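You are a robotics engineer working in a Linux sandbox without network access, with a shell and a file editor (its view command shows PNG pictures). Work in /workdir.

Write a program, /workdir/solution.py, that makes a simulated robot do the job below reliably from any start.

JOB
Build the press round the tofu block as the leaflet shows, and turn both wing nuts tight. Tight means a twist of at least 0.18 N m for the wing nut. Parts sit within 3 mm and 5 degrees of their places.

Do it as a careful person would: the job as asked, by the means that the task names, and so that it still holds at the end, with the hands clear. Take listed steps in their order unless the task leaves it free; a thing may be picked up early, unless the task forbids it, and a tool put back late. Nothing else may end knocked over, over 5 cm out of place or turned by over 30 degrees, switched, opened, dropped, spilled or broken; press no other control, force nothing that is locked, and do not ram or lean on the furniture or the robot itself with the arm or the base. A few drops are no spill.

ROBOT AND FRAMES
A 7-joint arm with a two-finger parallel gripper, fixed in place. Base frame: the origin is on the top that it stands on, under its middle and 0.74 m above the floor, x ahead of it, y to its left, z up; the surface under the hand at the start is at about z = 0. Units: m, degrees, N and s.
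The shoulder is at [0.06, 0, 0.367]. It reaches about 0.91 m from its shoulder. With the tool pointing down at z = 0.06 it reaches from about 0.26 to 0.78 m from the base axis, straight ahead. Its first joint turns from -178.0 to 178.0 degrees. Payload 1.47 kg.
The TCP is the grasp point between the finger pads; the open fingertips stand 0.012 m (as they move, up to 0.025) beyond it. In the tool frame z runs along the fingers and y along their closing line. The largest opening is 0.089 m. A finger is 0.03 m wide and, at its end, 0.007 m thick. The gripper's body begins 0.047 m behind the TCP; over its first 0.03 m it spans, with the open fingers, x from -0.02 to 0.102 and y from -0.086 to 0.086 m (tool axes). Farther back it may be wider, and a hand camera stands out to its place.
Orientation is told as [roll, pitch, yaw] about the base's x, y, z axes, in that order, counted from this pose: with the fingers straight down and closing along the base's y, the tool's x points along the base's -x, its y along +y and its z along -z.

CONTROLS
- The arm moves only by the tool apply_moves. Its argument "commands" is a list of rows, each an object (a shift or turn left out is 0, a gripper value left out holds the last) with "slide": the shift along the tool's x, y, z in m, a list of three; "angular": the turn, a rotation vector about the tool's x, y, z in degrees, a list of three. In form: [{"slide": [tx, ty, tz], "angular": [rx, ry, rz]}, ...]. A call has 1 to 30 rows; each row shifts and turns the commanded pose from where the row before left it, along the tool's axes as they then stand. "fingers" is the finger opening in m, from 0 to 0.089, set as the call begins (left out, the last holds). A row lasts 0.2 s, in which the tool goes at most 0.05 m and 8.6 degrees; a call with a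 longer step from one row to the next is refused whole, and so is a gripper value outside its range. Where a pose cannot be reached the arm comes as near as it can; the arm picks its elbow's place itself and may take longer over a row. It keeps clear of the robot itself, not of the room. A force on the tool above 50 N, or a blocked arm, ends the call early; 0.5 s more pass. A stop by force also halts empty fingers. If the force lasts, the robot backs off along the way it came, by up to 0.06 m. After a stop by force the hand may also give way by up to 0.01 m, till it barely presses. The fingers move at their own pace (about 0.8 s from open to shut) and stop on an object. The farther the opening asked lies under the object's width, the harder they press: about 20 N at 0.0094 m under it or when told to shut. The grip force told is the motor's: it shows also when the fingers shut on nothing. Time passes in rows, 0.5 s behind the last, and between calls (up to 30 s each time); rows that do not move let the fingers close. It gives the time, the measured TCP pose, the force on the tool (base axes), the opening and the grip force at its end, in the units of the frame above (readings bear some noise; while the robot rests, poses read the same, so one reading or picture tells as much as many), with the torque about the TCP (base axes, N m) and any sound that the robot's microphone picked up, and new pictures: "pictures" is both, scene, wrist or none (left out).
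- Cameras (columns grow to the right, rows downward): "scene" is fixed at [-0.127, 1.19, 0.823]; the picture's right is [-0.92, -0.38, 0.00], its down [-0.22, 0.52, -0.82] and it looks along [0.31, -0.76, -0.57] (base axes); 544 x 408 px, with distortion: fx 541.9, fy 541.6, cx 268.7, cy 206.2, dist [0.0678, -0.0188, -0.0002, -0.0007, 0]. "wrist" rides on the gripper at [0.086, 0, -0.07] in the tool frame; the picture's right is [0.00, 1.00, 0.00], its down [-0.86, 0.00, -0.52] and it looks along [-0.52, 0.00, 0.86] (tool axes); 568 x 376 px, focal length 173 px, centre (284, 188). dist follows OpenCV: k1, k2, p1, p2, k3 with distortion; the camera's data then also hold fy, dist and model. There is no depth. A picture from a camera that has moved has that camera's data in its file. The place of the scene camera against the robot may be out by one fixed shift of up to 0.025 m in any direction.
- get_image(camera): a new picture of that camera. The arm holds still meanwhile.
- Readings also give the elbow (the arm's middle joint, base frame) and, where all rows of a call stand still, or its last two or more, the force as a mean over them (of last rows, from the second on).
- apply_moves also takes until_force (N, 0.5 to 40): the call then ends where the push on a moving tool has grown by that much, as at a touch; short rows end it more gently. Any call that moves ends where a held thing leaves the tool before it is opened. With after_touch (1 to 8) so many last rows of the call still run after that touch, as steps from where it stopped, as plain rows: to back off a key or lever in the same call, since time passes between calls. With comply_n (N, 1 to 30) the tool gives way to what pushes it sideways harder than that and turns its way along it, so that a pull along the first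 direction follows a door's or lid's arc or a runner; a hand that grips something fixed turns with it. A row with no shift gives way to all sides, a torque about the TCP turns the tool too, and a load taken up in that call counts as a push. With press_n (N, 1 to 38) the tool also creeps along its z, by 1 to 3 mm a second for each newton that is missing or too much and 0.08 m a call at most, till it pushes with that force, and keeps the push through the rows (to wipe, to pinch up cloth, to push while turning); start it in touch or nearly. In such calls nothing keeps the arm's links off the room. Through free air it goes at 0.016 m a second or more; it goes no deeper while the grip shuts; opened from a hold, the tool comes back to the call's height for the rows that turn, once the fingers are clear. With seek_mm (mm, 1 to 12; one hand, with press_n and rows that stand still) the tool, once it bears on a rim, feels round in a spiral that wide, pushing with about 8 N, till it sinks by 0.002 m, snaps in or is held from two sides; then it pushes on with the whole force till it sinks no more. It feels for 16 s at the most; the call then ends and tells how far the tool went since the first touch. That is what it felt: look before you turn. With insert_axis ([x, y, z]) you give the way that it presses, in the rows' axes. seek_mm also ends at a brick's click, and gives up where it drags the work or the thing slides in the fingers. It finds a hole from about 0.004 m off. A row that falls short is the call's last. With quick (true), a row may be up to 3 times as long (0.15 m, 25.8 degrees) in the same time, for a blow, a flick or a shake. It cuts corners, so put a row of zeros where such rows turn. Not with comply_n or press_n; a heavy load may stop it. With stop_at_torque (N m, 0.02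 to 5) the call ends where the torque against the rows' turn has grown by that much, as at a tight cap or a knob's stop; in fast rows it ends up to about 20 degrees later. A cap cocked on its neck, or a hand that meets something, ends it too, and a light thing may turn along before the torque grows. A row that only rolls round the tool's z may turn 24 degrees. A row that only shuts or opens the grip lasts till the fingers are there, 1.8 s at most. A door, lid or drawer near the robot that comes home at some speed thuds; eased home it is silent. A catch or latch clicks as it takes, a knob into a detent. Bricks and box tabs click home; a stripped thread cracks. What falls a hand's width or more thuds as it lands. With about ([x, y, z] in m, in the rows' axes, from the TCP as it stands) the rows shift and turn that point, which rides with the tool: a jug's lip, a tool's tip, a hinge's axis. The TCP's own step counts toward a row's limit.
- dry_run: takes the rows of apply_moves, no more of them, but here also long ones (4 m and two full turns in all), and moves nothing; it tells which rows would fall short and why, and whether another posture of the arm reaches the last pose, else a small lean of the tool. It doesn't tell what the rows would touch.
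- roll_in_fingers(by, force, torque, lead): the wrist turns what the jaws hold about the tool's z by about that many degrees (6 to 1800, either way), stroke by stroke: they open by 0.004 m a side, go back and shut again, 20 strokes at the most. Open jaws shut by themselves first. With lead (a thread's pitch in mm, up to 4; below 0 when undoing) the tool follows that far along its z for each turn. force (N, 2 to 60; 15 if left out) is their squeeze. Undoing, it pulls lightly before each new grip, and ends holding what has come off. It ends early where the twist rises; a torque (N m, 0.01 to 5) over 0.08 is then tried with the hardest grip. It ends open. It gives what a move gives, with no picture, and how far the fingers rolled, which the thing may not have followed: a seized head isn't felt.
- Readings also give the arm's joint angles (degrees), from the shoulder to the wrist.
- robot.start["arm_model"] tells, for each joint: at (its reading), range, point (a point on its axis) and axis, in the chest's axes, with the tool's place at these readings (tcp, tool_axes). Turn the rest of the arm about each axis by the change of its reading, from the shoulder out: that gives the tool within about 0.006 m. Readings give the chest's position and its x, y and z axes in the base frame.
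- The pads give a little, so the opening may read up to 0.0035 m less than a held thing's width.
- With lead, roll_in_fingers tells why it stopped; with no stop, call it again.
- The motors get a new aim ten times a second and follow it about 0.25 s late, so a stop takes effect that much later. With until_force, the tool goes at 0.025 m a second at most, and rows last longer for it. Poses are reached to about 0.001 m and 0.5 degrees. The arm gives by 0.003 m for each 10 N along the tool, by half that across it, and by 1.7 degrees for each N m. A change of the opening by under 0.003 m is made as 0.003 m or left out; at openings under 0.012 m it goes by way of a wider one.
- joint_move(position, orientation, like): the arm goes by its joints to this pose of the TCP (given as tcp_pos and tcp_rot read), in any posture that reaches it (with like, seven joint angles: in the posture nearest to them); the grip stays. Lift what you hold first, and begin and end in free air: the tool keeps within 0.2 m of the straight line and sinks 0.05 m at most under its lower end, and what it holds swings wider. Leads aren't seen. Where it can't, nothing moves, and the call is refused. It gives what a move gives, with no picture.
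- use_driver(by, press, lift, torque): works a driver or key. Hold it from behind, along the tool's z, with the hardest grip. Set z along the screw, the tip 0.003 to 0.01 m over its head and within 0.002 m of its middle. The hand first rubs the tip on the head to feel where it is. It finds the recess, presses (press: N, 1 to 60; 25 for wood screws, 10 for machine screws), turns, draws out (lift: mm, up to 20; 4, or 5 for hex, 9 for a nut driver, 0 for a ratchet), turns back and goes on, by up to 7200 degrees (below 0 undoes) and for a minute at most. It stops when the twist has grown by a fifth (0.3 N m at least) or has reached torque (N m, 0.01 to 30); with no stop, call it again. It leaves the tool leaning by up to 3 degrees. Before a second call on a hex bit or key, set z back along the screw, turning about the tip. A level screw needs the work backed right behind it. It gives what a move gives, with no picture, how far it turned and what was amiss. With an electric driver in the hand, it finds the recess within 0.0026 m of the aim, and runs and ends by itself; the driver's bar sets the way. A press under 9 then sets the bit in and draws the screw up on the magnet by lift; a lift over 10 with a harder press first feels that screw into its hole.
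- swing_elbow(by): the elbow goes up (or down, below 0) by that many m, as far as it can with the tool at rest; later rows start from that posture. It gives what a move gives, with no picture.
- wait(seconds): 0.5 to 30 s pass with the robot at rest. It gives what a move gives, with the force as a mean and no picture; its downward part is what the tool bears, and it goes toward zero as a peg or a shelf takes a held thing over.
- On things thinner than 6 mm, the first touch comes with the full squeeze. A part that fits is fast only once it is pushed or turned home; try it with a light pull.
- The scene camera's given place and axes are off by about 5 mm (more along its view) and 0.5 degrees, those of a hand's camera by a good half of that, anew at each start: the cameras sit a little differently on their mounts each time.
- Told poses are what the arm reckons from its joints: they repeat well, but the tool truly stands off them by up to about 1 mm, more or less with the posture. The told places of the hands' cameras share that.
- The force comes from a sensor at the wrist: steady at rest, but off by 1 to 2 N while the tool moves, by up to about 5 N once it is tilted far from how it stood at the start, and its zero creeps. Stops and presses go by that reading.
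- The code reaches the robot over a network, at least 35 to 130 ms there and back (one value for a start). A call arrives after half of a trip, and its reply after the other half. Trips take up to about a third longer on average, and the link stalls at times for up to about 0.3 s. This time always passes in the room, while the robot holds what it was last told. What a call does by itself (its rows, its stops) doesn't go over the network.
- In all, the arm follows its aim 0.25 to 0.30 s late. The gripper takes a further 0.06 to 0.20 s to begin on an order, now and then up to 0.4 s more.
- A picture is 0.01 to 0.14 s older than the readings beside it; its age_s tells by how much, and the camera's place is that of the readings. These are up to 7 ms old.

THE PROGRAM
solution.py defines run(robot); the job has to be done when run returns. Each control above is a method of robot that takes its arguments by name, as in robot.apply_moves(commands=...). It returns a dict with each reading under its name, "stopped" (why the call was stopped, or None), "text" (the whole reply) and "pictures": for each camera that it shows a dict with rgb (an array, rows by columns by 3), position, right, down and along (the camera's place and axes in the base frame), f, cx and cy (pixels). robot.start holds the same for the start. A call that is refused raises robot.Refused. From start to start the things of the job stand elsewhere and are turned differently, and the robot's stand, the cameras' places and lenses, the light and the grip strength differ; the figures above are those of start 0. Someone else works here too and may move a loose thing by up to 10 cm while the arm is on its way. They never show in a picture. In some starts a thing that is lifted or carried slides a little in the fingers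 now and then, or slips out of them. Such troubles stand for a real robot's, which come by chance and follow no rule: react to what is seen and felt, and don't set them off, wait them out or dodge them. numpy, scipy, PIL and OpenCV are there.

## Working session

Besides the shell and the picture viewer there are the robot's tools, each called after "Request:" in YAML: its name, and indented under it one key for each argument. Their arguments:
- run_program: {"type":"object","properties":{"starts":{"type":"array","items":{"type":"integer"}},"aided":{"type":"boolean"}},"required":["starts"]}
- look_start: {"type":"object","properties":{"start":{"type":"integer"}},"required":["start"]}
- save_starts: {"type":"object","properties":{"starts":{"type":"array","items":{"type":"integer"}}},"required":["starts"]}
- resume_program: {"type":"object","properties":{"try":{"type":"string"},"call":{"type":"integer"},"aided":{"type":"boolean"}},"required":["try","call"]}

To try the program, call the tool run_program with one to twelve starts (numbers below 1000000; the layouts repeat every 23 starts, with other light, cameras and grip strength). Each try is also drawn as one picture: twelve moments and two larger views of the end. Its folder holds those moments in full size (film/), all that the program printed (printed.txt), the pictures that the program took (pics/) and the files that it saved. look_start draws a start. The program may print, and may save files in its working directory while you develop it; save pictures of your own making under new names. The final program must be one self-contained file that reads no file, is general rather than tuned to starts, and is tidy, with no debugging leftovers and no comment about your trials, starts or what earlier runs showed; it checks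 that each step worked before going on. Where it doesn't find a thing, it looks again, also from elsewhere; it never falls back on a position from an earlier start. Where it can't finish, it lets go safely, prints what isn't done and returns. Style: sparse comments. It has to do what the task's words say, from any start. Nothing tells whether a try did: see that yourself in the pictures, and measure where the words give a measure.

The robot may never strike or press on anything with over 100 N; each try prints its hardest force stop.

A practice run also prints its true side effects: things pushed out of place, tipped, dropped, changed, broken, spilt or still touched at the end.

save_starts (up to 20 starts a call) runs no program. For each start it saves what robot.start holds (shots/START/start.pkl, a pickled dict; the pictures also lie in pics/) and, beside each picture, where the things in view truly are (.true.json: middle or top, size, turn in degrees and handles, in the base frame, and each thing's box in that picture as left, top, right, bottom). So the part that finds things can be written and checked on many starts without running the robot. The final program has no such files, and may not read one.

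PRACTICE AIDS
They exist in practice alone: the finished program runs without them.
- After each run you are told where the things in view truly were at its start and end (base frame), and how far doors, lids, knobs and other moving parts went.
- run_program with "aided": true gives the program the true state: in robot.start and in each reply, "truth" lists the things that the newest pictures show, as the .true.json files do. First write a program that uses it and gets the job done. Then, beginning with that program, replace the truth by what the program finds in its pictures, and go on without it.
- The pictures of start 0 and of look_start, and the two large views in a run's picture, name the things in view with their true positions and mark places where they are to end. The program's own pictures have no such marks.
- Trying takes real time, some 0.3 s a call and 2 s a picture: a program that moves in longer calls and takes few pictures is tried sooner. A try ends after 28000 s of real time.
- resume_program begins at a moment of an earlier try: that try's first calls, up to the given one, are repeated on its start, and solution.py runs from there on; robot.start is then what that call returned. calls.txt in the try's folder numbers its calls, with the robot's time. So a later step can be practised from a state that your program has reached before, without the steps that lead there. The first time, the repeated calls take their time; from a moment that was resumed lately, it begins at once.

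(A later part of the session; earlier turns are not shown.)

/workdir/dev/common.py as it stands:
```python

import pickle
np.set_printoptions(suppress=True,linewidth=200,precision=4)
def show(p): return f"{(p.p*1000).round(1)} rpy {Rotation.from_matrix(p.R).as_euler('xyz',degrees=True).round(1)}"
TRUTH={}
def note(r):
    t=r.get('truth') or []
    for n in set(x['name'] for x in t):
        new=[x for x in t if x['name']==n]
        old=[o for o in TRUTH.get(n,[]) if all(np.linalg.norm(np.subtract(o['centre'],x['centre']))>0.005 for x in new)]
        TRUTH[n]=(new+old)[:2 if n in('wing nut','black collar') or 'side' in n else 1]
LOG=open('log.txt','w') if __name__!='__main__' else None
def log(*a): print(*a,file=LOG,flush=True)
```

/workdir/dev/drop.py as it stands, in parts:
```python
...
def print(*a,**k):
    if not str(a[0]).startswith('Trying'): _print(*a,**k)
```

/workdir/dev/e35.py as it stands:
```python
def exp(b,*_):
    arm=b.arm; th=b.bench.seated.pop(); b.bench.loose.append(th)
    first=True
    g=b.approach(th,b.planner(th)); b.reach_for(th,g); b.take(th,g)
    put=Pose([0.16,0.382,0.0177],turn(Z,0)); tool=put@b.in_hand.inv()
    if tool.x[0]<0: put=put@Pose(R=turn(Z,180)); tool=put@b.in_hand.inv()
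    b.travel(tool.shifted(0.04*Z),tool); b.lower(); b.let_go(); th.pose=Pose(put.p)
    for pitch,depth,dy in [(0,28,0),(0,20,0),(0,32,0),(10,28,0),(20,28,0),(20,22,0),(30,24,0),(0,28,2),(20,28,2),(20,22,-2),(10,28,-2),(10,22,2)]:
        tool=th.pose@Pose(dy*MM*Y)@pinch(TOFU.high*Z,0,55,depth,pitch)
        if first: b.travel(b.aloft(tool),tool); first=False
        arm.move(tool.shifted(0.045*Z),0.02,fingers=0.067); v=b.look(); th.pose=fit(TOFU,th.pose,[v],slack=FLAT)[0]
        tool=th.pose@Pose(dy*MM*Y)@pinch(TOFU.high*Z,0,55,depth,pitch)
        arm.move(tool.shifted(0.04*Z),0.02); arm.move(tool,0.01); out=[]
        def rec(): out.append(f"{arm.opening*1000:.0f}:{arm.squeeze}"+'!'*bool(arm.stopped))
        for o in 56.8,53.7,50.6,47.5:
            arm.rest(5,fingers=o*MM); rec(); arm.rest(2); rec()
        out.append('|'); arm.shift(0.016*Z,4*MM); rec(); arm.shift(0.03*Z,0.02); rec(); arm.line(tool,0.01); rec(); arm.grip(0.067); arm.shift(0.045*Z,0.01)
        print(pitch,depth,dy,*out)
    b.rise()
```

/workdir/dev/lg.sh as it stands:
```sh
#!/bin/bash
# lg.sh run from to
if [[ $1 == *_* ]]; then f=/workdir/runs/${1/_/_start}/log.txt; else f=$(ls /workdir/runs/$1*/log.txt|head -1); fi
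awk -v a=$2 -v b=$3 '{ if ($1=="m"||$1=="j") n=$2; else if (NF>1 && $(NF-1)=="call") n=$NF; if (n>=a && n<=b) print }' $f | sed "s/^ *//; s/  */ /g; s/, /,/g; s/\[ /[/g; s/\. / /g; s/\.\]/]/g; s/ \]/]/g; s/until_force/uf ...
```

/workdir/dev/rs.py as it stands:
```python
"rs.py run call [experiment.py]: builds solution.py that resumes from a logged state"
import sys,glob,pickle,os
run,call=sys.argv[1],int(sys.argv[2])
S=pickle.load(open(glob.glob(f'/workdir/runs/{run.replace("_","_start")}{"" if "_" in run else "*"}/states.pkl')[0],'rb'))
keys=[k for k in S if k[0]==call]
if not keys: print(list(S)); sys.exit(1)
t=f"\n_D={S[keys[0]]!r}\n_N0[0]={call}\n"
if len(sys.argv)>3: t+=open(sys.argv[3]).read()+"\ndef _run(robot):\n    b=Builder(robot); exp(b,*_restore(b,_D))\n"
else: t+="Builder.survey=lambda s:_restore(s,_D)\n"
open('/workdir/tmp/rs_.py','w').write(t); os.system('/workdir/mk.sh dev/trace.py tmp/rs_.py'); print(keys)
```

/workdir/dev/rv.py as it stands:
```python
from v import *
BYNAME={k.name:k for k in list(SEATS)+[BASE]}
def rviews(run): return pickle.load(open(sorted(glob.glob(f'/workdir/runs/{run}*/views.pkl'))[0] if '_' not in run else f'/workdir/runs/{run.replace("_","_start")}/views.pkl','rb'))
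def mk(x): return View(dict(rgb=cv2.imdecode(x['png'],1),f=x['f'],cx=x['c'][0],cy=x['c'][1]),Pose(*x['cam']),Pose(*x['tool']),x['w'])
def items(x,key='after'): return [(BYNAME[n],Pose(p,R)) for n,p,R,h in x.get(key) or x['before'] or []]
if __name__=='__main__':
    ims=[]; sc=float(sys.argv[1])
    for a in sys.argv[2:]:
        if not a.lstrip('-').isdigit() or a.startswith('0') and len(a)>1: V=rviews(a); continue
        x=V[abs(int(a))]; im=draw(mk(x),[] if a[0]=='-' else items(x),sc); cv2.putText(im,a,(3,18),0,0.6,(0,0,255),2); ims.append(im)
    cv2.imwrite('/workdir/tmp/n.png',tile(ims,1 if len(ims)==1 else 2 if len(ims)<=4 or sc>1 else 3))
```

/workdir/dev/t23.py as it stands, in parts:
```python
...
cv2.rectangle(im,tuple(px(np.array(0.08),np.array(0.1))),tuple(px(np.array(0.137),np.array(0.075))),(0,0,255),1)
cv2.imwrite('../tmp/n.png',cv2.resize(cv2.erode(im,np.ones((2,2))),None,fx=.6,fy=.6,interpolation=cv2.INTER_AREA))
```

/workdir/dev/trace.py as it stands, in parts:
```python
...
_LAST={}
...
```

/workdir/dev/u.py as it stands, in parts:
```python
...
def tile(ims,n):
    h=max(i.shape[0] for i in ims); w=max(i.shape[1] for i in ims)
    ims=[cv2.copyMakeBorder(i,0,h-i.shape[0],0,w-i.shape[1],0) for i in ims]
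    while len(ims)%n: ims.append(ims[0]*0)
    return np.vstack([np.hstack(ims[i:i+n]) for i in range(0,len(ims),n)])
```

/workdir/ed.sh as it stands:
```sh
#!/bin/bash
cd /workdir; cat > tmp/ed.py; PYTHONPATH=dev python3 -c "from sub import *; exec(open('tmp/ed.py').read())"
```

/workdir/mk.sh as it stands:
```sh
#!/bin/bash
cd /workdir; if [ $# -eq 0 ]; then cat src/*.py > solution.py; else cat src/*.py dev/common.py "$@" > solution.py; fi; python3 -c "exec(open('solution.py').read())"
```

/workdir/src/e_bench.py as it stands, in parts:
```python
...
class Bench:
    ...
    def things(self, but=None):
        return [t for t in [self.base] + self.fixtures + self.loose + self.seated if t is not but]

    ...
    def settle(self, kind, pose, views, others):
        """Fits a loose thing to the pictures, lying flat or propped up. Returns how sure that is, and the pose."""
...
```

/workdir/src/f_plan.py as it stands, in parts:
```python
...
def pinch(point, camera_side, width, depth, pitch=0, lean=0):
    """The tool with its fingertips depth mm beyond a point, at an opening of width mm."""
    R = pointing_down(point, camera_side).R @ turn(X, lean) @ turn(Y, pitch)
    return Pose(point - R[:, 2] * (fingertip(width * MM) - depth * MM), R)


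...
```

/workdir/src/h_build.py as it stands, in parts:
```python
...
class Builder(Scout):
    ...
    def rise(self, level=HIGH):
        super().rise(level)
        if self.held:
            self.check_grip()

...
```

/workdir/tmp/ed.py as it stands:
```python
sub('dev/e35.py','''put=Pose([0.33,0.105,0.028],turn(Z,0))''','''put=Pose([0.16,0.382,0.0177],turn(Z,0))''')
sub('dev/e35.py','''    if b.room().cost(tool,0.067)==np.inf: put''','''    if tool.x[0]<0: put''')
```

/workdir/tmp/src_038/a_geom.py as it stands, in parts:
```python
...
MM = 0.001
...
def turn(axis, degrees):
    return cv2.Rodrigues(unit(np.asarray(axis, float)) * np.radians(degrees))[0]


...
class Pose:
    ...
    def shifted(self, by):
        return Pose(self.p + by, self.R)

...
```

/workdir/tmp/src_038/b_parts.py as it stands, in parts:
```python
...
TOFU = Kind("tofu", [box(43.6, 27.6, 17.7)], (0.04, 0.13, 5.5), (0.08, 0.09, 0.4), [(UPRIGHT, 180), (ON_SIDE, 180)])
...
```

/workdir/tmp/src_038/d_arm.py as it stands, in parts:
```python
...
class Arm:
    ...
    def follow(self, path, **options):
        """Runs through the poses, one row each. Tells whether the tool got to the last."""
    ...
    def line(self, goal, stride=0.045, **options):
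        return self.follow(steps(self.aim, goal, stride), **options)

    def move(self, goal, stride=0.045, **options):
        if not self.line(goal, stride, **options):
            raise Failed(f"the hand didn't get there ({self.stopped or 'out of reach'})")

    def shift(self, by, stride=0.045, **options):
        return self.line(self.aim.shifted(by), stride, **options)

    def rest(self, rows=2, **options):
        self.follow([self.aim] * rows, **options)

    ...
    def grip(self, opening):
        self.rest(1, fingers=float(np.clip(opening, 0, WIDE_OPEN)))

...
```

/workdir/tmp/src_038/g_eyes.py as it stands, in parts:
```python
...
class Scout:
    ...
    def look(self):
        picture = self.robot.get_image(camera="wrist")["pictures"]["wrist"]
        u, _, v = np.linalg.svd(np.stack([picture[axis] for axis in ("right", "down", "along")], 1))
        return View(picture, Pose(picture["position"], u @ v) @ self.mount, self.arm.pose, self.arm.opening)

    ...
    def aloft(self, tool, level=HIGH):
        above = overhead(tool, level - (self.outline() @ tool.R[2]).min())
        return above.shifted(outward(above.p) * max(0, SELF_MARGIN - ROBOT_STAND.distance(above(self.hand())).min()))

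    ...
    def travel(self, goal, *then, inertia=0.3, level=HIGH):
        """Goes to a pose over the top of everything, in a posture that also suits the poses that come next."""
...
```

```bash
cd /workdir; ./ed.sh <<'E'
cut('dev/e35.py','    for pitch,depth,dy in','    b.rise()','''    for pitch,depth,dy,steps_ in [(p,d,dy,s) for s in((56.8,53.7,50.6,47.5),(48,)) for d in (17,22) for p,dy in((0,1.5),(10,0),(10,-1.5),(20,0),(20,1.5),(30,-1))]+[(p,28,dy,(48,)) for p,dy in((0,1.5),(10,0),(10,-1.5))]:
        tool=th.pose@Pose(dy*MM*Y)@pinch(TOFU.high*Z,0,55,depth,pitch)
        if first: b.travel(b.aloft(tool),tool); first=False
        arm.move(tool.shifted(0.045*Z),0.02,fingers=0.067); v=b.look(); th.pose=b.bench.settle(TOFU,th.pose,[v],b.bench.things(th))[1]
        tool=th.pose@Pose(dy*MM*Y)@pinch(TOFU.high*Z,0,55,depth,pitch)
        arm.move(tool.shifted(0.04*Z),0.02); arm.move(tool,0.005,until_force=4); out=[]
        def rec(): out.append(f"{arm.opening*1000:.0f}:{arm.squeeze}"+'!'*bool(arm.stopped))
        for o in steps_:
            arm.rest(5,fingers=o*MM); rec(); arm.rest(2); rec()
        out.append('|'); arm.shift(0.016*Z,4*MM); rec(); arm.shift(0.03*Z,0.02); rec(); arm.line(tool,0.005,until_force=4); rec(); arm.grip(0.067); arm.shift(0.045*Z,0.01)
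        print(pitch,depth,dy,*out[-8:])
''')
E
python3 dev/rs.py 040_11 71 dev/e35.py
```

```text
[(71, 'mount_part'), (71, 'approach')]
```

Request:
resume_program:
  try: "040_start11"
  call: 71

```text
start 11: the program ran to its end; ended at 170 s after 20 calls; force stops 0; side effects: none; picture: runs/043_start11/film.png
truly, at the start (base frame, m): tofu press base middle [0.335, 0.282, 0.07], turned -83.0 degrees; tofu block middle [0.237, 0.062, 0.028], turned 129.0 degrees; long mould side middle [0.198, 0.57, 0.041], turned -90.0 degrees; short mould side middle [0.348, 0.57, 0.037], turned -90.0 degrees; black collar middle [0.347, 0.06, 0.016], turned -40.0 degrees; long mould side middle [0.273, 0.57, 0.041], turned -90.0 degrees; short mould side middle [0.423, 0.57, 0.037], turned -90.0 degrees; black collar middle [0.453, 0.008, 0.016], turned -112.0 degrees; press lid middle [0.22, -0.09, 0.03], turned -80.0 degrees; press bar middle [0.404, -0.03, 0.018], turned -92.0 degrees; wing nut middle [0.315, -0.019, 0.019], turned 45.0 degrees; wing nut middle [0.478, -0.059, 0.009], turned 127.0 degrees; tofu press leaflet middle [0.595, 0.32, 0.133], turned -91.0 degrees
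truly, at the end (base frame, m): tofu press base middle [0.335, 0.282, 0.07], turned -83.0 degrees; tofu block middle [0.335, 0.278, 0.046], turned 97.0 degrees; long mould side middle [0.198, 0.57, 0.041], turned -90.0 degrees; short mould side middle [0.348, 0.57, 0.037], turned -90.0 degrees; black collar middle [0.347, 0.06, 0.016], turned -40.0 degrees; long mould side middle [0.273, 0.57, 0.041], turned -90.0 degrees; short mould side middle [0.423, 0.57, 0.037], turned -90.0 degrees; black collar middle [0.453, 0.008, 0.016], turned -112.0 degrees; press lid middle [0.22, -0.09, 0.03], turned -80.0 degrees; press bar middle [0.404, -0.03, 0.018], turned -92.0 degrees; wing nut middle [0.313, -0.021, 0.019], turned 45.0 degrees; wing nut middle [0.478, -0.059, 0.009], turned 127.0 degrees; tofu press leaflet middle [0.595, 0.32, 0.133], turned -91.0 degrees; teal board middle [0.304, -0.027, 0.005], turned -92.0 degrees; green board middle [0.313, 0.59, 0.011], turned -90.0 degrees
Traceback (most recent call last):
  File "solution.py", line 2016, in run
    try: _run(_R(robot))
         ~~~~^^^^^^^^^^^
  File "solution.py", line 2044, in _run
    b=Builder(robot); exp(b,*_restore(b,_D))
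                      ~~~^^^^^^^^^^^^^^^^^^^
  File "solution.py", line 2029, in exp
    b.travel(tool.shifted(0.04*Z),tool); b.lower(); b.let_go(); th.pose=Pose(put.p)
    ~~~~~~~~^^^^^^^^^^^^^^^^^^^^^^^^^^^
  File "solution.py", line 1963, in g
    try: r=f(self,*a,**k)
           ~^^^^^^^^^^^^^
  File "solution.py", line 1422, in travel
    self.rise(level)
    ~~~~~~~~~^^^^^^^
  File "solution.py", line 1582, in rise
    self.check_grip()
    ~~~~~~~~~~~~~~~^^
  File "solution.py", line 1673, in check_grip
    raise Lost(f"the {self.held.kind.name} isn't in the fingers")
<run_path>.Lost: the tofu isn't in the fingers

cpu 2 pics 3 clock 169.6
```

```bash
cd /workdir; dev/lg.sh 043 77 92 150 | grep '^m'; dev/lg.sh 042 77 92 150 | grep '^m'; sed -n '/^ *7[6-9] \|^ *8[0-2] /p' runs/043_start11/calls.txt | cut -c1-200 | head
```

```text
m 78 2 [-1.3 -0.2 5.9] {fingers: 0.067} [337.5 272.8 95.4] [-0.4,10.8,-83.5] w 67.3 g 0.0 F [-0.2,0.1,0.1] T [-0.04,-0.02,-0.01] 
m 79 19 [-6.9 0 35.7] {uf: 4} [337.9 272.9 59.1] [-0.4,10.8,-83.5] w 67.3 g 0.0 F [-0.1,0.5,0.4] T [-0.1,-0.02,-0.02] 
m 80 5 [0 0 0] {fingers: 0.0568} [337 273.4 58.9] [-0.3,10.8,-83.5] w 57.1 g 0.0 F [-0.3,0.3,0.0] T [-0.05,-0.03,-0.03] 
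m 81 2 [0 0 0] {} [337 273.4 58.9] [-0.3,10.8,-83.5] w 57.1 g 0.1 F [-0.3,0.4,-0.2] T [-0.06,-0.04,-0.03] 
m 82 5 [0 0 0] {fingers: 0.0537} [337 273.4 59] [-0.3,10.8,-83.5] w 53.6 g 0.6 F [-0.4,0.4,0.6] T [-0.07,-0.07,-0.03] 
m 83 2 [0 0 0] {} [337 273.4 59] [-0.3,10.8,-83.5] w 53.6 g 1.2 F [-0.6,0.3,0.4] T [-0.07,-0.09,-0.04] 
m 84 5 [0 0 0] {fingers: 0.0506} [337.1 273.4 59.2] [-0.3,10.8,-83.5] w 50.8 g 3.1 F [-0.5,0.5,0.8] T [-0.05,-0.12,-0.04] 
m 85 2 [0 0 0] {} [337.1 273.4 59.2] [-0.3,10.8,-83.5] w 50.8 g 3.1 F [-0.3,0.5,0.9] T [-0.05,-0.02,-0.03] 
m 86 5 [0 0 0] {fingers: 0.0475} [337.1 273 58.8] [-0.3,10.7,-83.5] w 49.9 g 9.6 F [-0.3,0.3,-0.1] T [-0.07,-0.04,-0.02] stopped in row 5: the held th
m 87 2 [0 0 0] {} [337.2 273.1 58.9] [-0.3,10.7,-83.5] w 50.8 g 9.2 F [-0.3,0.2,-0.2] T [0.01,-0.03,-0.01] stopped in row 2: the held thing left the t
m 88 4 [3 -0.1 -15.7] {uf: 15} [336.8 272.9 74.9] [-0.4,10.7,-83.6] w 48.4 g 3.7 F [0.0,0.7,-1.5] T [-0.13,0.0,-0.02] 
m 90 8 [26 -0.7 -137.9] {} [336.9 272.4 176] [-0.4,10.7,-83.5] w 47.3 g 0.0 F [-0.1,0.0,-0.1] T [-0.02,0.01,-0.01] stopped in row 6: the held thing le
m 91 3 [7.3 -0.3 -38.5] {} [337.1 272 215.5] [-0.4,10.7,-83.6] w 47.3 g 0.0 F [-0.1,0.7,0.1] T [-0.11,0.0,-0.01] 
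m 78 2 [-1.1 -0.1 5.9] {fingers: 0.067} [337.2 273.3 95.2] [0.5,11.3,-83.3] w 67.3 g 0.0 F [0.0,0.1,-0.2] T [-0.02,0.01,-0.01] 
m 79 19 [-7 -0.1 35.7] {uf: 4} [337.4 272.6 58.9] [0.5,11.3,-83.3] w 67.3 g 0.0 F [-0.2,0.2,-0.1] T [-0.05,-0.01,-0.01] 
m 80 5 [0 0 0] {fingers: 0.0568} [337.3 272.5 58.9] [0.5,11.3,-83.3] w 57.1 g 0.0 F [-0.2,0.2,0.0] T [-0.05,-0.02,-0.01] 
m 81 2 [0 0 0] {} [337.4 272.6 58.9] [0.5,11.3,-83.3] w 57.1 g 0.0 F [-0.2,0.5,0.0] T [-0.09,-0.03,-0.02] 
m 82 5 [0 0 0] {fingers: 0.0537} [337.3 272.6 59.1] [0.5,11.3,-83.3] w 53.6 g 0.5 F [-0.4,0.3,0.5] T [-0.05,-0.05,-0.01] 
m 83 2 [0 0 0] {} [337.3 272.6 59.1] [0.5,11.3,-83.3] w 53.6 g 1.1 F [-0.6,0.2,0.5] T [-0.02,-0.07,-0.02] 
m 84 5 [0 0 0] {fingers: 0.0506} [337.4 272.5 59.2] [0.5,11.3,-83.3] w 50.8 g 2.7 F [-0.2,0.3,0.6] T [-0.08,-0.08,-0.03] 
m 85 2 [0 0 0] {} [337.4 272.5 59.2] [0.5,11.3,-83.3] w 50.8 g 2.8 F [-0.1,0.1,0.6] T [0.0,-0.04,-0.02] 
m 86 5 [0 0 0] {fingers: 0.0475} [337 272.6 58.2] [0.4,11.3,-83.2] w 50.8 g 9.3 F [-0.1,0.3,-0.2] T [-0.06,0.0,-0.02] stopped in row 5: the held thing
m 87 2 [0 0 0] {} [337.3 272.7 58.7] [0.4,11.3,-83.2] w 48.7 g 4.8 F [-0.2,0.5,0.1] T [-0.15,0.0,-0.03] 
m 88 5 [3.1 0.1 -15.7] {uf: 15} [336.5 272.3 74.8] [0.4,11.2,-83.2] w 48.4 g 4.4 F [-0.4,0.2,-1.9] T [-0.07,-0.06,-0.04] 
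m 90 8 [27.6 1 -138.1] {} [336.8 272.1 214.8] [0.5,11.2,-83.2] w 48.4 g 3.5 F [-0.1,0.3,-1.9] T [-0.06,-0.01,-0.01] 
76 147.4 s apply_moves
77 147.5 s get_image
78 148.9 s apply_moves
79 153.3 s apply_moves
80 155.1 s apply_moves
81 156.1 s apply_moves
82 157.8 s apply_moves
```

```bash
cd /workdir; ./ed.sh <<'E'
sub('dev/e35.py','def exp(b,*_):','TOFU_SQUEEZE=2\ndef exp(b,*_):')
E
python3 dev/rs.py 040_11 71 dev/e35.py
```

```text
[(71, 'mount_part'), (71, 'approach')]
```

Request:
resume_program:
  try: "040_start11"
  call: 71

```text
start 11: the program ran to its end; ended at 175 s after 27 calls; force stops 0; side effects: none; picture: runs/044_start11/film.png
truly, at the start (base frame, m): tofu press base middle [0.335, 0.282, 0.07], turned -83.0 degrees; tofu block middle [0.237, 0.062, 0.028], turned 129.0 degrees; long mould side middle [0.198, 0.57, 0.041], turned -90.0 degrees; short mould side middle [0.348, 0.57, 0.037], turned -90.0 degrees; black collar middle [0.347, 0.06, 0.016], turned -40.0 degrees; long mould side middle [0.273, 0.57, 0.041], turned -90.0 degrees; short mould side middle [0.423, 0.57, 0.037], turned -90.0 degrees; black collar middle [0.453, 0.008, 0.016], turned -112.0 degrees; press lid middle [0.22, -0.09, 0.03], turned -80.0 degrees; press bar middle [0.404, -0.03, 0.018], turned -92.0 degrees; wing nut middle [0.315, -0.019, 0.019], turned 45.0 degrees; wing nut middle [0.478, -0.059, 0.009], turned 127.0 degrees; tofu press leaflet middle [0.595, 0.32, 0.133], turned -91.0 degrees
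truly, at the end (base frame, m): tofu press base middle [0.335, 0.282, 0.07], turned -83.0 degrees; tofu block middle [0.159, 0.383, 0.018], turned 1.0 degrees; long mould side middle [0.198, 0.57, 0.041], turned -90.0 degrees; short mould side middle [0.348, 0.57, 0.037], turned -90.0 degrees; black collar middle [0.347, 0.06, 0.016], turned -40.0 degrees; long mould side middle [0.273, 0.57, 0.041], turned -90.0 degrees; short mould side middle [0.423, 0.57, 0.037], turned -90.0 degrees; black collar middle [0.453, 0.008, 0.016], turned -112.0 degrees; press bar middle [0.404, -0.03, 0.018], turned -92.0 degrees; wing nut middle [0.313, -0.021, 0.019], turned 45.0 degrees; wing nut middle [0.478, -0.059, 0.009], turned 127.0 degrees; green board middle [0.313, 0.59, 0.011], turned -90.0 degrees; tofu press leaflet middle [0.595, 0.32, 0.133], turned -91.0 degrees; teal board middle [0.304, -0.027, 0.005], turned -92.0 degrees
Traceback (most recent call last):
  File "solution.py", line 2016, in run
    try: _run(_R(robot))
         ~~~~^^^^^^^^^^^
  File "solution.py", line 2045, in _run
    b=Builder(robot); exp(b,*_restore(b,_D))
                      ~~~^^^^^^^^^^^^^^^^^^^
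  File "solution.py", line 2030, in exp
    b.travel(tool.shifted(0.04*Z),tool); b.lower(); b.let_go(); th.pose=Pose(put.p)
    ~~~~~~~~^^^^^^^^^^^^^^^^^^^^^^^^^^^
  File "solution.py", line 1963, in g
    try: r=f(self,*a,**k)
           ~^^^^^^^^^^^^^
  File "solution.py", line 1435, in travel
    arm.move(goal, 0.025)
    ~~~~~~~~^^^^^^^^^^^^^
  File "solution.py", line 820, in move
    raise Failed(f"the hand didn't get there ({self.stopped or 'out of reach'})")
<run_path>.Failed: the hand didn't get there (stopped in row 6: the held thing left the tool; the commanded pose is now the measured one)

cpu 1 pics 3 clock 174.6
```

```bash
cd /workdir; dev/lg.sh 044 84 99 170 | grep '^[mj]'; dev/lg.sh 042 90 97 150 | grep '^[mj]'
```

```text
m 84 5 [0 0 0] {fingers: 0.0506} [337.4 272.8 59.5] [0.3,11.0,-83.3] w 50.8 g 2.9 F [-0.5,0.3,3.0] T [-0.12,-0.01,-0.03] 
m 85 2 [0 0 0] {} [337.4 272.8 59.5] [0.3,11.0,-83.3] w 50.8 g 3.0 F [-0.5,0.1,3.1] T [-0.09,0.0,-0.02] 
m 86 5 [3.1 0 -15.7] {uf: 15} [336.7 273.4 75.1] [0.2,11.0,-83.3] w 50.8 g 2.5 F [0.1,0.6,-1.9] T [-0.11,0.03,-0.02] 
m 88 8 [27.2 0.2 -138.6] {} [337.2 273.2 215.7] [0.3,10.9,-83.3] w 50.8 g 2.8 F [-0.3,0.2,-1.7] T [-0.07,-0.03,-0.02] 
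j 89 [308 437 256] [69 11 -24 124 -124 -23 101] [-0 0 0 -0 -1 -0 1] w 50.8 g 3.2 
j 90 [300 483 281] [77 8 -26 127 -107 -12 100] [-0 0 0 -0 -1 0 2] w 50.8 g 2.5 
j 91 [294 503 296] [85 5 -28 130 -89 -1 99] [-3 -0 3 -0 -1 0 1] w 50.8 g 2.9 
j 92 [258 475 276] [99 -1 -31 137 -55 21 98] [-13 0 13 -0 0 0 -0] w 50.8 g 2.7 
j 93 [151 382 215] [117 -6 -36 143 -20 42 96] [-6 0 6 -0 1 -0 -1] w 50.8 g 2.3 
m 94 6 [-25 -0.6 142.8] {} [150.9 382.6 76.7] [0.3,10.1,180.0] w 49.6 g 0.1 F [0.0,0.6,0.0] T [-0.09,0.0,-0.02] stopped in row 6: the held thing left the tool; the comman
m 90 8 [27.6 1 -138.1] {} [336.8 272.1 214.8] [0.5,11.2,-83.2] w 48.4 g 3.5 F [-0.1,0.3,-1.9] T [-0.06,-0.01,-0.01] 
j 91 [306 437 251] [62 11 -17 124 -121 -23 98] [1 0 -1 -0 -0 -0 0] w 48.4 g 4.0 
j 92 [298 482 274] [65 8 -15 127 -103 -12 97] [-1 0 2 -1 -2 0 2] w 48.4 g 3.8 
j 93 [292 501 285] [68 6 -11 131 -86 -2 96] [-1 0 1 0 0 0 -1] w 48.4 g 3.7 
j 94 [150 381 214] [79 -5 1 144 -15 41 92] [-4 -0 5 0 0 -0 -0] w 48.4 g 3.4 
m 95 6 [-25.5 -0.4 142.7] {} [150.5 381.6 69.2] [0.2,10.2,-179.7] w 48.4 g 4.0 F [0.0,0.4,-1.7] T [-0.07,0.03,-0.01] 
m 96 12 [-6.3 -0.1 35.3] {uf: 4} [150.8 381.6 33] [0.2,10.2,-179.7] w 48.4 g 3.9 F [-0.2,0.8,-1.5] T [-0.12,0.0,-0.03] 
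m 97 13 [-1.6 0 8.9] {uf: 2.5} [150.6 381.6 30.8] [0.2,10.2,-179.7] w 48.4 g 3.8 F [-0.5,0.5,-1.3] T [-0.08,-0.03,-0.02] stopped in row 7 F
```

```bash
cd /workdir; cat > dev/e35.py <<'E'
def exp(b,*_):
    arm=b.arm; arm.aim=arm.pose; th=b.bench.seated.pop(); b.bench.loose.append(th); th.pose=Pose([0.159,0.383,0.0177])
    arm.grip(0.067); arm.shift(0.03*Z)
    S4=(56.8,53.7,50.6,47.5)
    for pitch,depth,dy,steps_ in [(p,d,dy,s) for d,s in((17,S4),(22,S4),(22,(47.5,)),(28,(47.5,)),(22,(45,))) for p,dy in((0,1.5),(10,0),(10,-1.5),(20,0),(20,1.5))]:
        tool=th.pose@Pose(dy*MM*Y)@pinch(TOFU.high*Z,0,55,depth,pitch)
        if tool.x[0]<0: th.pose=th.pose@Pose(R=turn(Z,180)); tool=th.pose@Pose(dy*MM*Y)@pinch(TOFU.high*Z,0,55,depth,pitch)
        arm.move(tool.shifted(0.045*Z),0.02,fingers=0.067); v=b.look(); th.pose=b.bench.settle(TOFU,th.pose,[v],b.bench.things(th))[1]
        tool=th.pose@Pose(dy*MM*Y)@pinch(TOFU.high*Z,0,55,depth,pitch)
        arm.move(tool.shifted(0.04*Z),0.02); arm.move(tool,0.005,until_force=4); out=[]
        def rec(): out.append(f"{arm.opening*1000:.0f}:{arm.squeeze}"+'!'*bool(arm.stopped))
        def slid():
            b.look(); t=[t for t in _LAST['truth'] if t['name']=='tofu block']; out.append(f"({(arm.pose.p[2]-tool.p[2]-t[0]['centre'][2]+0.018)*1000:.0f} t{t[0]['tilt']})")
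        for o in steps_:
            arm.rest(5,fingers=o*MM); rec(); arm.rest(2); rec()
        out=out[-4:]+['|']; arm.shift(0.016*Z,4*MM); rec(); slid()
        for _ in range(2):
            arm.follow([tool.shifted(Z*(0.01+0.025*k)) for k in (1,2,1,0)*7]); rec()
        slid()
        if arm.squeeze>1: arm.line(tool,0.005,until_force=4)
        arm.grip(0.067); arm.line(tool.shifted(0.045*Z),0.01)
        print(pitch,depth,dy,*out)
    b.rise()
E
python3 dev/rs.py 040_11 71 dev/e35.py
```

```text
[(71, 'mount_part'), (71, 'approach')]
```

Request:
resume_program:
  try: "044_start11"
  call: 94
  aided: true

```text
start 11: the program ran to its end; ended at 440 s after 164 calls; force stops 0; side effects: none; picture: runs/045_start11/film.png
truly, at the start (base frame, m): tofu press base middle [0.335, 0.282, 0.07], turned -83.0 degrees; tofu block middle [0.237, 0.062, 0.028], turned 129.0 degrees; long mould side middle [0.198, 0.57, 0.041], turned -90.0 degrees; short mould side middle [0.348, 0.57, 0.037], turned -90.0 degrees; black collar middle [0.347, 0.06, 0.016], turned -40.0 degrees; long mould side middle [0.273, 0.57, 0.041], turned -90.0 degrees; short mould side middle [0.423, 0.57, 0.037], turned -90.0 degrees; black collar middle [0.453, 0.008, 0.016], turned -112.0 degrees; press lid middle [0.22, -0.09, 0.03], turned -80.0 degrees; press bar middle [0.404, -0.03, 0.018], turned -92.0 degrees; wing nut middle [0.315, -0.019, 0.019], turned 45.0 degrees; wing nut middle [0.478, -0.059, 0.009], turned 127.0 degrees; tofu press leaflet middle [0.595, 0.32, 0.133], turned -91.0 degrees
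truly, at the end (base frame, m): tofu press base middle [0.335, 0.282, 0.07], turned -83.0 degrees; tofu block middle [0.162, 0.383, 0.018], turned -12.0 degrees; long mould side middle [0.198, 0.57, 0.041], turned -90.0 degrees; short mould side middle [0.348, 0.57, 0.037], turned -90.0 degrees; black collar middle [0.347, 0.06, 0.016], turned -40.0 degrees; long mould side middle [0.273, 0.57, 0.041], turned -90.0 degrees; short mould side middle [0.423, 0.57, 0.037], turned -90.0 degrees; black collar middle [0.453, 0.008, 0.016], turned -112.0 degrees; press lid middle [0.22, -0.09, 0.03], turned -80.0 degrees; press bar middle [0.404, -0.03, 0.018], turned -92.0 degrees; wing nut middle [0.313, -0.021, 0.019], turned 45.0 degrees; wing nut middle [0.478, -0.059, 0.009], turned 127.0 degrees; green board middle [0.313, 0.59, 0.011], turned -90.0 degrees; tofu press leaflet middle [0.595, 0.32, 0.133], turned -91.0 degrees; teal board middle [0.304, -0.027, 0.005], turned -92.0 degrees
0 17 1.5 52:2.6! 52:2.5 52:12.4! 49:4.1 | 49:4.5 (2 t0) 49:4.7 47:0.1! (17 t0)
10 17 0 51:3.0 51:2.8 50:2.9! 50:8.0! | 49:3.4 (-0 t0) 49:3.6 49:3.4 (0 t0)
10 17 -1.5 53:5.0! 51:2.2 48:4.7 48:4.5 | 48:3.7 (-0 t0) 48:4.4 48:4.6 (0 t0)
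20 17 0 50:2.5 50:2.9 48:4.0 48:3.8 | 48:4.3 (0 t0) 48:4.3 48:3.5 (7 t0)
20 17 1.5 50:2.6 50:3.0 48:4.7 48:4.8 | 48:4.1 (1 t0) 48:4.4 48:4.5 (1 t0)
0 22 1.5 50:2.8 50:2.2 48:4.4 48:4.4 | 50:8.2! (16 t0) 49:5.0 47:0.1! (24 t0)
10 22 0 52:5.5! 51:1.8 48:5.7 48:5.0 | 48:3.8 (0 t0) 48:4.9 48:4.6 (0 t0)
10 22 -1.5 52:2.7! 51:1.7 50:6.7! 49:3.5 | 49:3.6 (0 t0) 49:2.7 49:3.7 (1 t0)
Traceback (most recent call last):
  File "solution.py", line 2016, in run
    try: _run(_R(robot))
         ~~~~^^^^^^^^^^^
  File "solution.py", line 2048, in _run
    b=Builder(robot); exp(b,*_restore(b,_D))
                      ~~~^^^^^^^^^^^^^^^^^^^
  File "solution.py", line 2032, in exp
    arm.move(tool.shifted(0.04*Z),0.02); arm.move(tool,0.005,until_force=4); out=[]
                                         ~~~~~~~~^^^^^^^^^^^^^^^^^^^^^^^^^^
  File "solution.py", line 820, in move
    raise Failed(f"the hand didn't get there ({self.stopped or 'out of reach'})")
<run_path>.Failed: the hand didn't get there (stopped in row 6: the arm was blocked (arm near the robot's body); the commanded pose is now the measured one)

cpu 2 pics 25 clock 439.6
```

```bash
cd /workdir; grep -n 'g 19.5\|g 16.4\|force' runs/042_start11/log.txt | grep -v until_force | cut -c1-200 | sed 's/  */ /g'; cat > tmp/nop.py <<'E'

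def run(robot):
    robot.wait(seconds=0.5)
E
./mk.sh tmp/nop.py; dev/lg.sh 042 250 275 150 | grep '^[mj]'
```

```text
116: m 180 5 [0. 0. 0.] {'fingers': 0.0475} t 288.0 [161.3 379.6 29.5] [0.1, 20.0, -179.0] w 46.7 g 16.4 F [0.5, 0.7, 0.3] T [-0.07, 0.05, -0.03] 
180: m 248 5 [0. 0. 0.] {'fingers': 0.0475} t 374.2 [163.2 383.9 29.8] [0.0, 20.0, -177.3] w 45.2 g 19.5 F [0.3, -0.6, 3.0] T [-0.04, 0.2, 0.0] 
184: m 252 5 [-16. -1. 43.2] {} t 379.2 [162.8 388.2 54.9] [-0.4, 20.0, -177.5] w 48.1 g 1.0 F [-0.4, -1.7, 5.4] T [-0.07, 0.06, -0.01] stopped in row 5: the force on the tool passed its limit a
m 250 5 [5.5 0 -15] {} [163.4 383 44.9] [0.3,20.0,-177.3] w 48.4 g 6.7 F [-0.1,0.6,-2.1] T [-0.08,-0.02,-0.04] stopped in row 5: the held thing left t
m 251 2 [10.3 0.1 -28.2] {} [163.4 382.7 75] [0.2,20.0,-177.2] w 47.6 g 0.2 F [0.2,-0.3,-0.1] T [0.01,0.03,0.0] stopped in row 2: the held thing left 
m 252 5 [-16 -1 43.2] {} [162.8 388.2 54.9] [-0.4,20.0,-177.5] w 48.1 g 1.0 F [-0.4,-1.7,5.4] T [-0.07,0.06,-0.01] stopped in row 5: the force on the 
m 253 1 [0 0 0] {fingers: 0.067} [162.9 388.1 54.4] [-0.4,19.9,-177.5] w 66.7 g 0.1 F [0.1,0.4,0.5] T [-0.07,0.05,-0.02] 
m 254 5 [15.4 -0.3 -42.3] {} [163.3 387.7 98.1] [-0.4,19.9,-177.5] w 66.7 g 0.0 F [0.3,0.3,0.3] T [-0.06,0.06,-0.02] 
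m 255 2 [-8.8 8.8 18.4] {fingers: 0.067} [161.6 378.5 78] [0.0,19.7,-177.4] w 66.7 g 0.1 F [0.1,0.2,0.2] T [-0.04,0.03,-0.01] 
m 257 1 [-2.5 0.6 4.4] {} [161.1 378 72.8] [0.1,20.2,-172.1] w 66.7 g 0.0 F [0.1,0.3,0.2] T [-0.05,0.02,-0.02] 
m 258 5 [-13.7 0 37.6] {} [161.8 380.6 36.2] [-0.1,20.2,-172.4] w 69.3 g 4.8 F [0.5,0.2,7.1] T [-0.01,0.05,-0.13] 
m 259 5 [0 0 0] {fingers: 0.0568} [161.3 378.6 33.9] [0.0,19.7,-172.2] w 58.9 g 1.0 F [0.7,0.1,3.8] T [-0.08,0.09,-0.01] 
m 260 2 [0 0 0] {} [161.3 378.6 33.9] [0.0,19.7,-172.2] w 58.3 g 1.3 F [0.6,-0.1,3.9] T [-0.05,0.08,-0.01] 
m 261 5 [0 0 0] {fingers: 0.0537} [161 379 34.6] [0.2,20.0,-172.0] w 56.0 g 0.1 F [-0.2,-0.8,3.4] T [-0.04,0.08,0.0] stopped in row 5: the held thing 
m 262 2 [0 0 0] {} [161 379 34.7] [0.1,20.0,-172.0] w 56.0 g 0.1 F [-0.5,-0.8,3.3] T [-0.05,0.02,-0.01] 
m 263 5 [0 0 0] {fingers: 0.0506} [160.8 379.3 34.9] [-0.1,19.9,-172.0] w 52.5 g 2.5 F [-1.0,0.2,3.8] T [-0.06,0.03,-0.02] 
m 264 2 [0 0 0] {} [160.8 379.3 34.9] [-0.1,19.9,-172.0] w 52.5 g 2.3 F [-0.8,0.2,4.0] T [-0.07,0.08,-0.02] 
m 265 5 [0 0 0] {fingers: 0.0475} [160.8 378.7 35.1] [0.2,20.2,-172.0] w 49.6 g 0.1 F [0.1,-1.2,3.0] T [0.0,0.08,0.0] stopped in row 4: the held thing
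m 266 2 [0 0 0] {} [160.8 378.7 35.2] [0.2,20.2,-172.0] w 49.6 g 0.4 F [0.1,-1.1,2.8] T [0.0,0.07,-0.01] 
m 267 5 [5.5 0.1 -15] {} [160.4 378.4 51.2] [0.2,20.2,-172.0] w 48.4 g 0.1 F [0.3,-0.9,2.5] T [-0.04,0.11,0.0] 
m 268 2 [10.4 0.1 -28.2] {} [161.1 378.7 80.4] [0.2,20.2,-172.0] w 46.7 g 0.0 F [0.1,0.3,-0.1] T [-0.05,0.01,-0.02] 
m 269 5 [-16.3 -0.3 43.6] {} [161.3 387.7 45.3] [-1.9,20.0,-172.7] w 51.9 g 11.1 F [1.7,4.7,22.3] T [0.31,0.23,-0.06] 
m 270 1 [0 0 0] {fingers: 0.067} [161.6 388.1 46.5] [-2.1,19.8,-172.8] w 68.4 g 0.1 F [0.3,-1.5,2.1] T [0.06,0.03,0.02] 
m 271 5 [15.4 -1.4 -42.3] {} [160.3 379.6 79.4] [-0.2,19.9,-171.6] w 67.3 g 0.0 F [0.1,-0.1,-0.4] T [0.0,-0.01,0.0] 
m 272 2 [-0.7 0.8 5.8] {fingers: 0.067} [161.4 380.5 73.5] [0.1,10.2,-171.9] w 67.3 g 0.2 F [0.4,-0.2,0.5] T [0.02,0.07,0.0] 
m 274 1 [-1.5 -3.5 4.8] {} [160.5 383.5 68.5] [0.0,10.2,-170.5] w 67.3 g 0.1 F [0.1,0.0,-0.3] T [0.0,0.01,-0.01] 
m 275 5 [-6.9 0 39.4] {} [160.6 383.3 28.2] [0.0,10.3,-170.5] w 67.3 g 0.1 F [0.2,0.0,0.1] T [-0.01,0.03,-0.01] 
```

Request:
resume_program:
  try: "042_start11"
  call: 251

```text
start 11: the program ran to its end; ended at 383 s after 1 calls; force stops 0; side effects: tp tofu broken; picture: runs/046_start11/film.png
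truly, at the start (base frame, m): tofu press base middle [0.335, 0.282, 0.07], turned -83.0 degrees; tofu block middle [0.237, 0.062, 0.028], turned 129.0 degrees; long mould side middle [0.198, 0.57, 0.041], turned -90.0 degrees; short mould side middle [0.348, 0.57, 0.037], turned -90.0 degrees; black collar middle [0.347, 0.06, 0.016], turned -40.0 degrees; long mould side middle [0.273, 0.57, 0.041], turned -90.0 degrees; short mould side middle [0.423, 0.57, 0.037], turned -90.0 degrees; black collar middle [0.453, 0.008, 0.016], turned -112.0 degrees; press lid middle [0.22, -0.09, 0.03], turned -80.0 degrees; press bar middle [0.404, -0.03, 0.018], turned -92.0 degrees; wing nut middle [0.315, -0.019, 0.019], turned 45.0 degrees; wing nut middle [0.478, -0.059, 0.009], turned 127.0 degrees; tofu press leaflet middle [0.595, 0.32, 0.133], turned -91.0 degrees
truly, at the end (base frame, m): tofu press base middle [0.335, 0.282, 0.07], turned -83.0 degrees; tofu block middle [0.158, 0.38, 0.016], turned 5.0 degrees; long mould side middle [0.198, 0.57, 0.041], turned -90.0 degrees; short mould side middle [0.348, 0.57, 0.037], turned -90.0 degrees; black collar middle [0.347, 0.06, 0.016], turned -40.0 degrees; long mould side middle [0.273, 0.57, 0.041], turned -90.0 degrees; short mould side middle [0.423, 0.57, 0.037], turned -90.0 degrees; black collar middle [0.453, 0.008, 0.016], turned -112.0 degrees; press lid middle [0.22, -0.09, 0.03], turned -80.0 degrees; press bar middle [0.404, -0.03, 0.018], turned -92.0 degrees; wing nut middle [0.313, -0.021, 0.019], turned 45.0 degrees; wing nut middle [0.478, -0.059, 0.009], turned 127.0 degrees; green board middle [0.313, 0.59, 0.011], turned -90.0 degrees; tofu press leaflet middle [0.595, 0.32, 0.133], turned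 -91.0 degrees; teal board middle [0.304, -0.027, 0.005], turned -92.0 degrees
```

```bash
cd /workdir/dev; cat > t44.py <<'E'
from rv import *
V=rviews('045_11'); ims=[]
for i in 0,1,2,10,16,17:
    im=cv2.imdecode(V[i]['png'],1)[130:330,204:364,::-1]; im=cv2.resize(im,None,fx=3,fy=3,interpolation=cv2.INTER_CUBIC); cv2.putText(im,str(i),(3,18),0,0.6,(0,0,255),2); ims.append(im)
cv2.imwrite('../tmp/n.png',tile(ims,3))
print([t for t in V[0]['truth'] if 'tofu b' in t['name']])
E
python3 t44.py; cd ..; dev/lg.sh 042 176 184 250 | grep '^[mj]'
```

```text
[{'name': 'tofu block', 'centre': [0.156, 0.379, 0.018], 'size': [0.088, 0.056, 0.036], 'yaw': 1.0, 'tilt': 0, 'foot_top_z': [0.0, 0.036]}]
m 176 5 [0 0 0] {fingers: 0.0537} [161.5 379.5 29] [0.0,20.0,-179.0] w 52.5 g 1.8 F [0.1,0.1,0.7] T [-0.04,0.03,0.0] 
m 177 2 [0 0 0] {} [161.5 379.5 29] [0.0,20.0,-179.0] w 52.5 g 1.4 F [0.3,-0.1,0.6] T [0.01,0.06,0.0] 
m 178 5 [0 0 0] {fingers: 0.0506} [161.4 379.7 29] [0.1,20.0,-179.0] w 51.6 g 1.4 F [0.5,0.5,-0.1] T [-0.08,0.09,-0.04] stopped in row 5: the held thing left the tool; the commande
m 179 2 [0 0 0] {} [161.4 379.6 29.1] [0.1,20.0,-179.0] w 51.3 g 1.7 F [0.2,0.4,0.9] T [-0.1,0.05,-0.05] 
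m 180 5 [0 0 0] {fingers: 0.0475} [161.3 379.6 29.5] [0.1,20.0,-179.0] w 46.7 g 16.4 F [0.5,0.7,0.3] T [-0.07,0.05,-0.03] 
m 181 2 [0 0 0] {} [161.4 379.8 29.1] [0.2,20.0,-179.0] w 43.5 g 15.9 F [-0.2,-0.4,3.7] T [-0.16,0.14,-0.01] 
m 182 4 [5.5 0 -15] {} [161.3 380.3 33.5] [0.0,20.0,-179.1] w 52.5 g 10.5 F [0.1,0.0,1.7] T [-0.05,0.05,-0.06] stopped in row 2: the held thing left the tool; the commande
m 183 2 [10.3 0 -28.2] {} [161.1 380.1 62.8] [0.2,20.0,-179.0] w 48.4 g 3.8 F [0.3,0.4,-1.9] T [-0.08,0.04,-0.04] 
m 184 4 [-11.7 0.2 32.4] {} [161.7 380.1 31.5] [0.1,20.1,-179.1] w 49.3 g 5.6 F [1.4,-1.7,6.6] T [-0.06,0.04,-0.01] 
```

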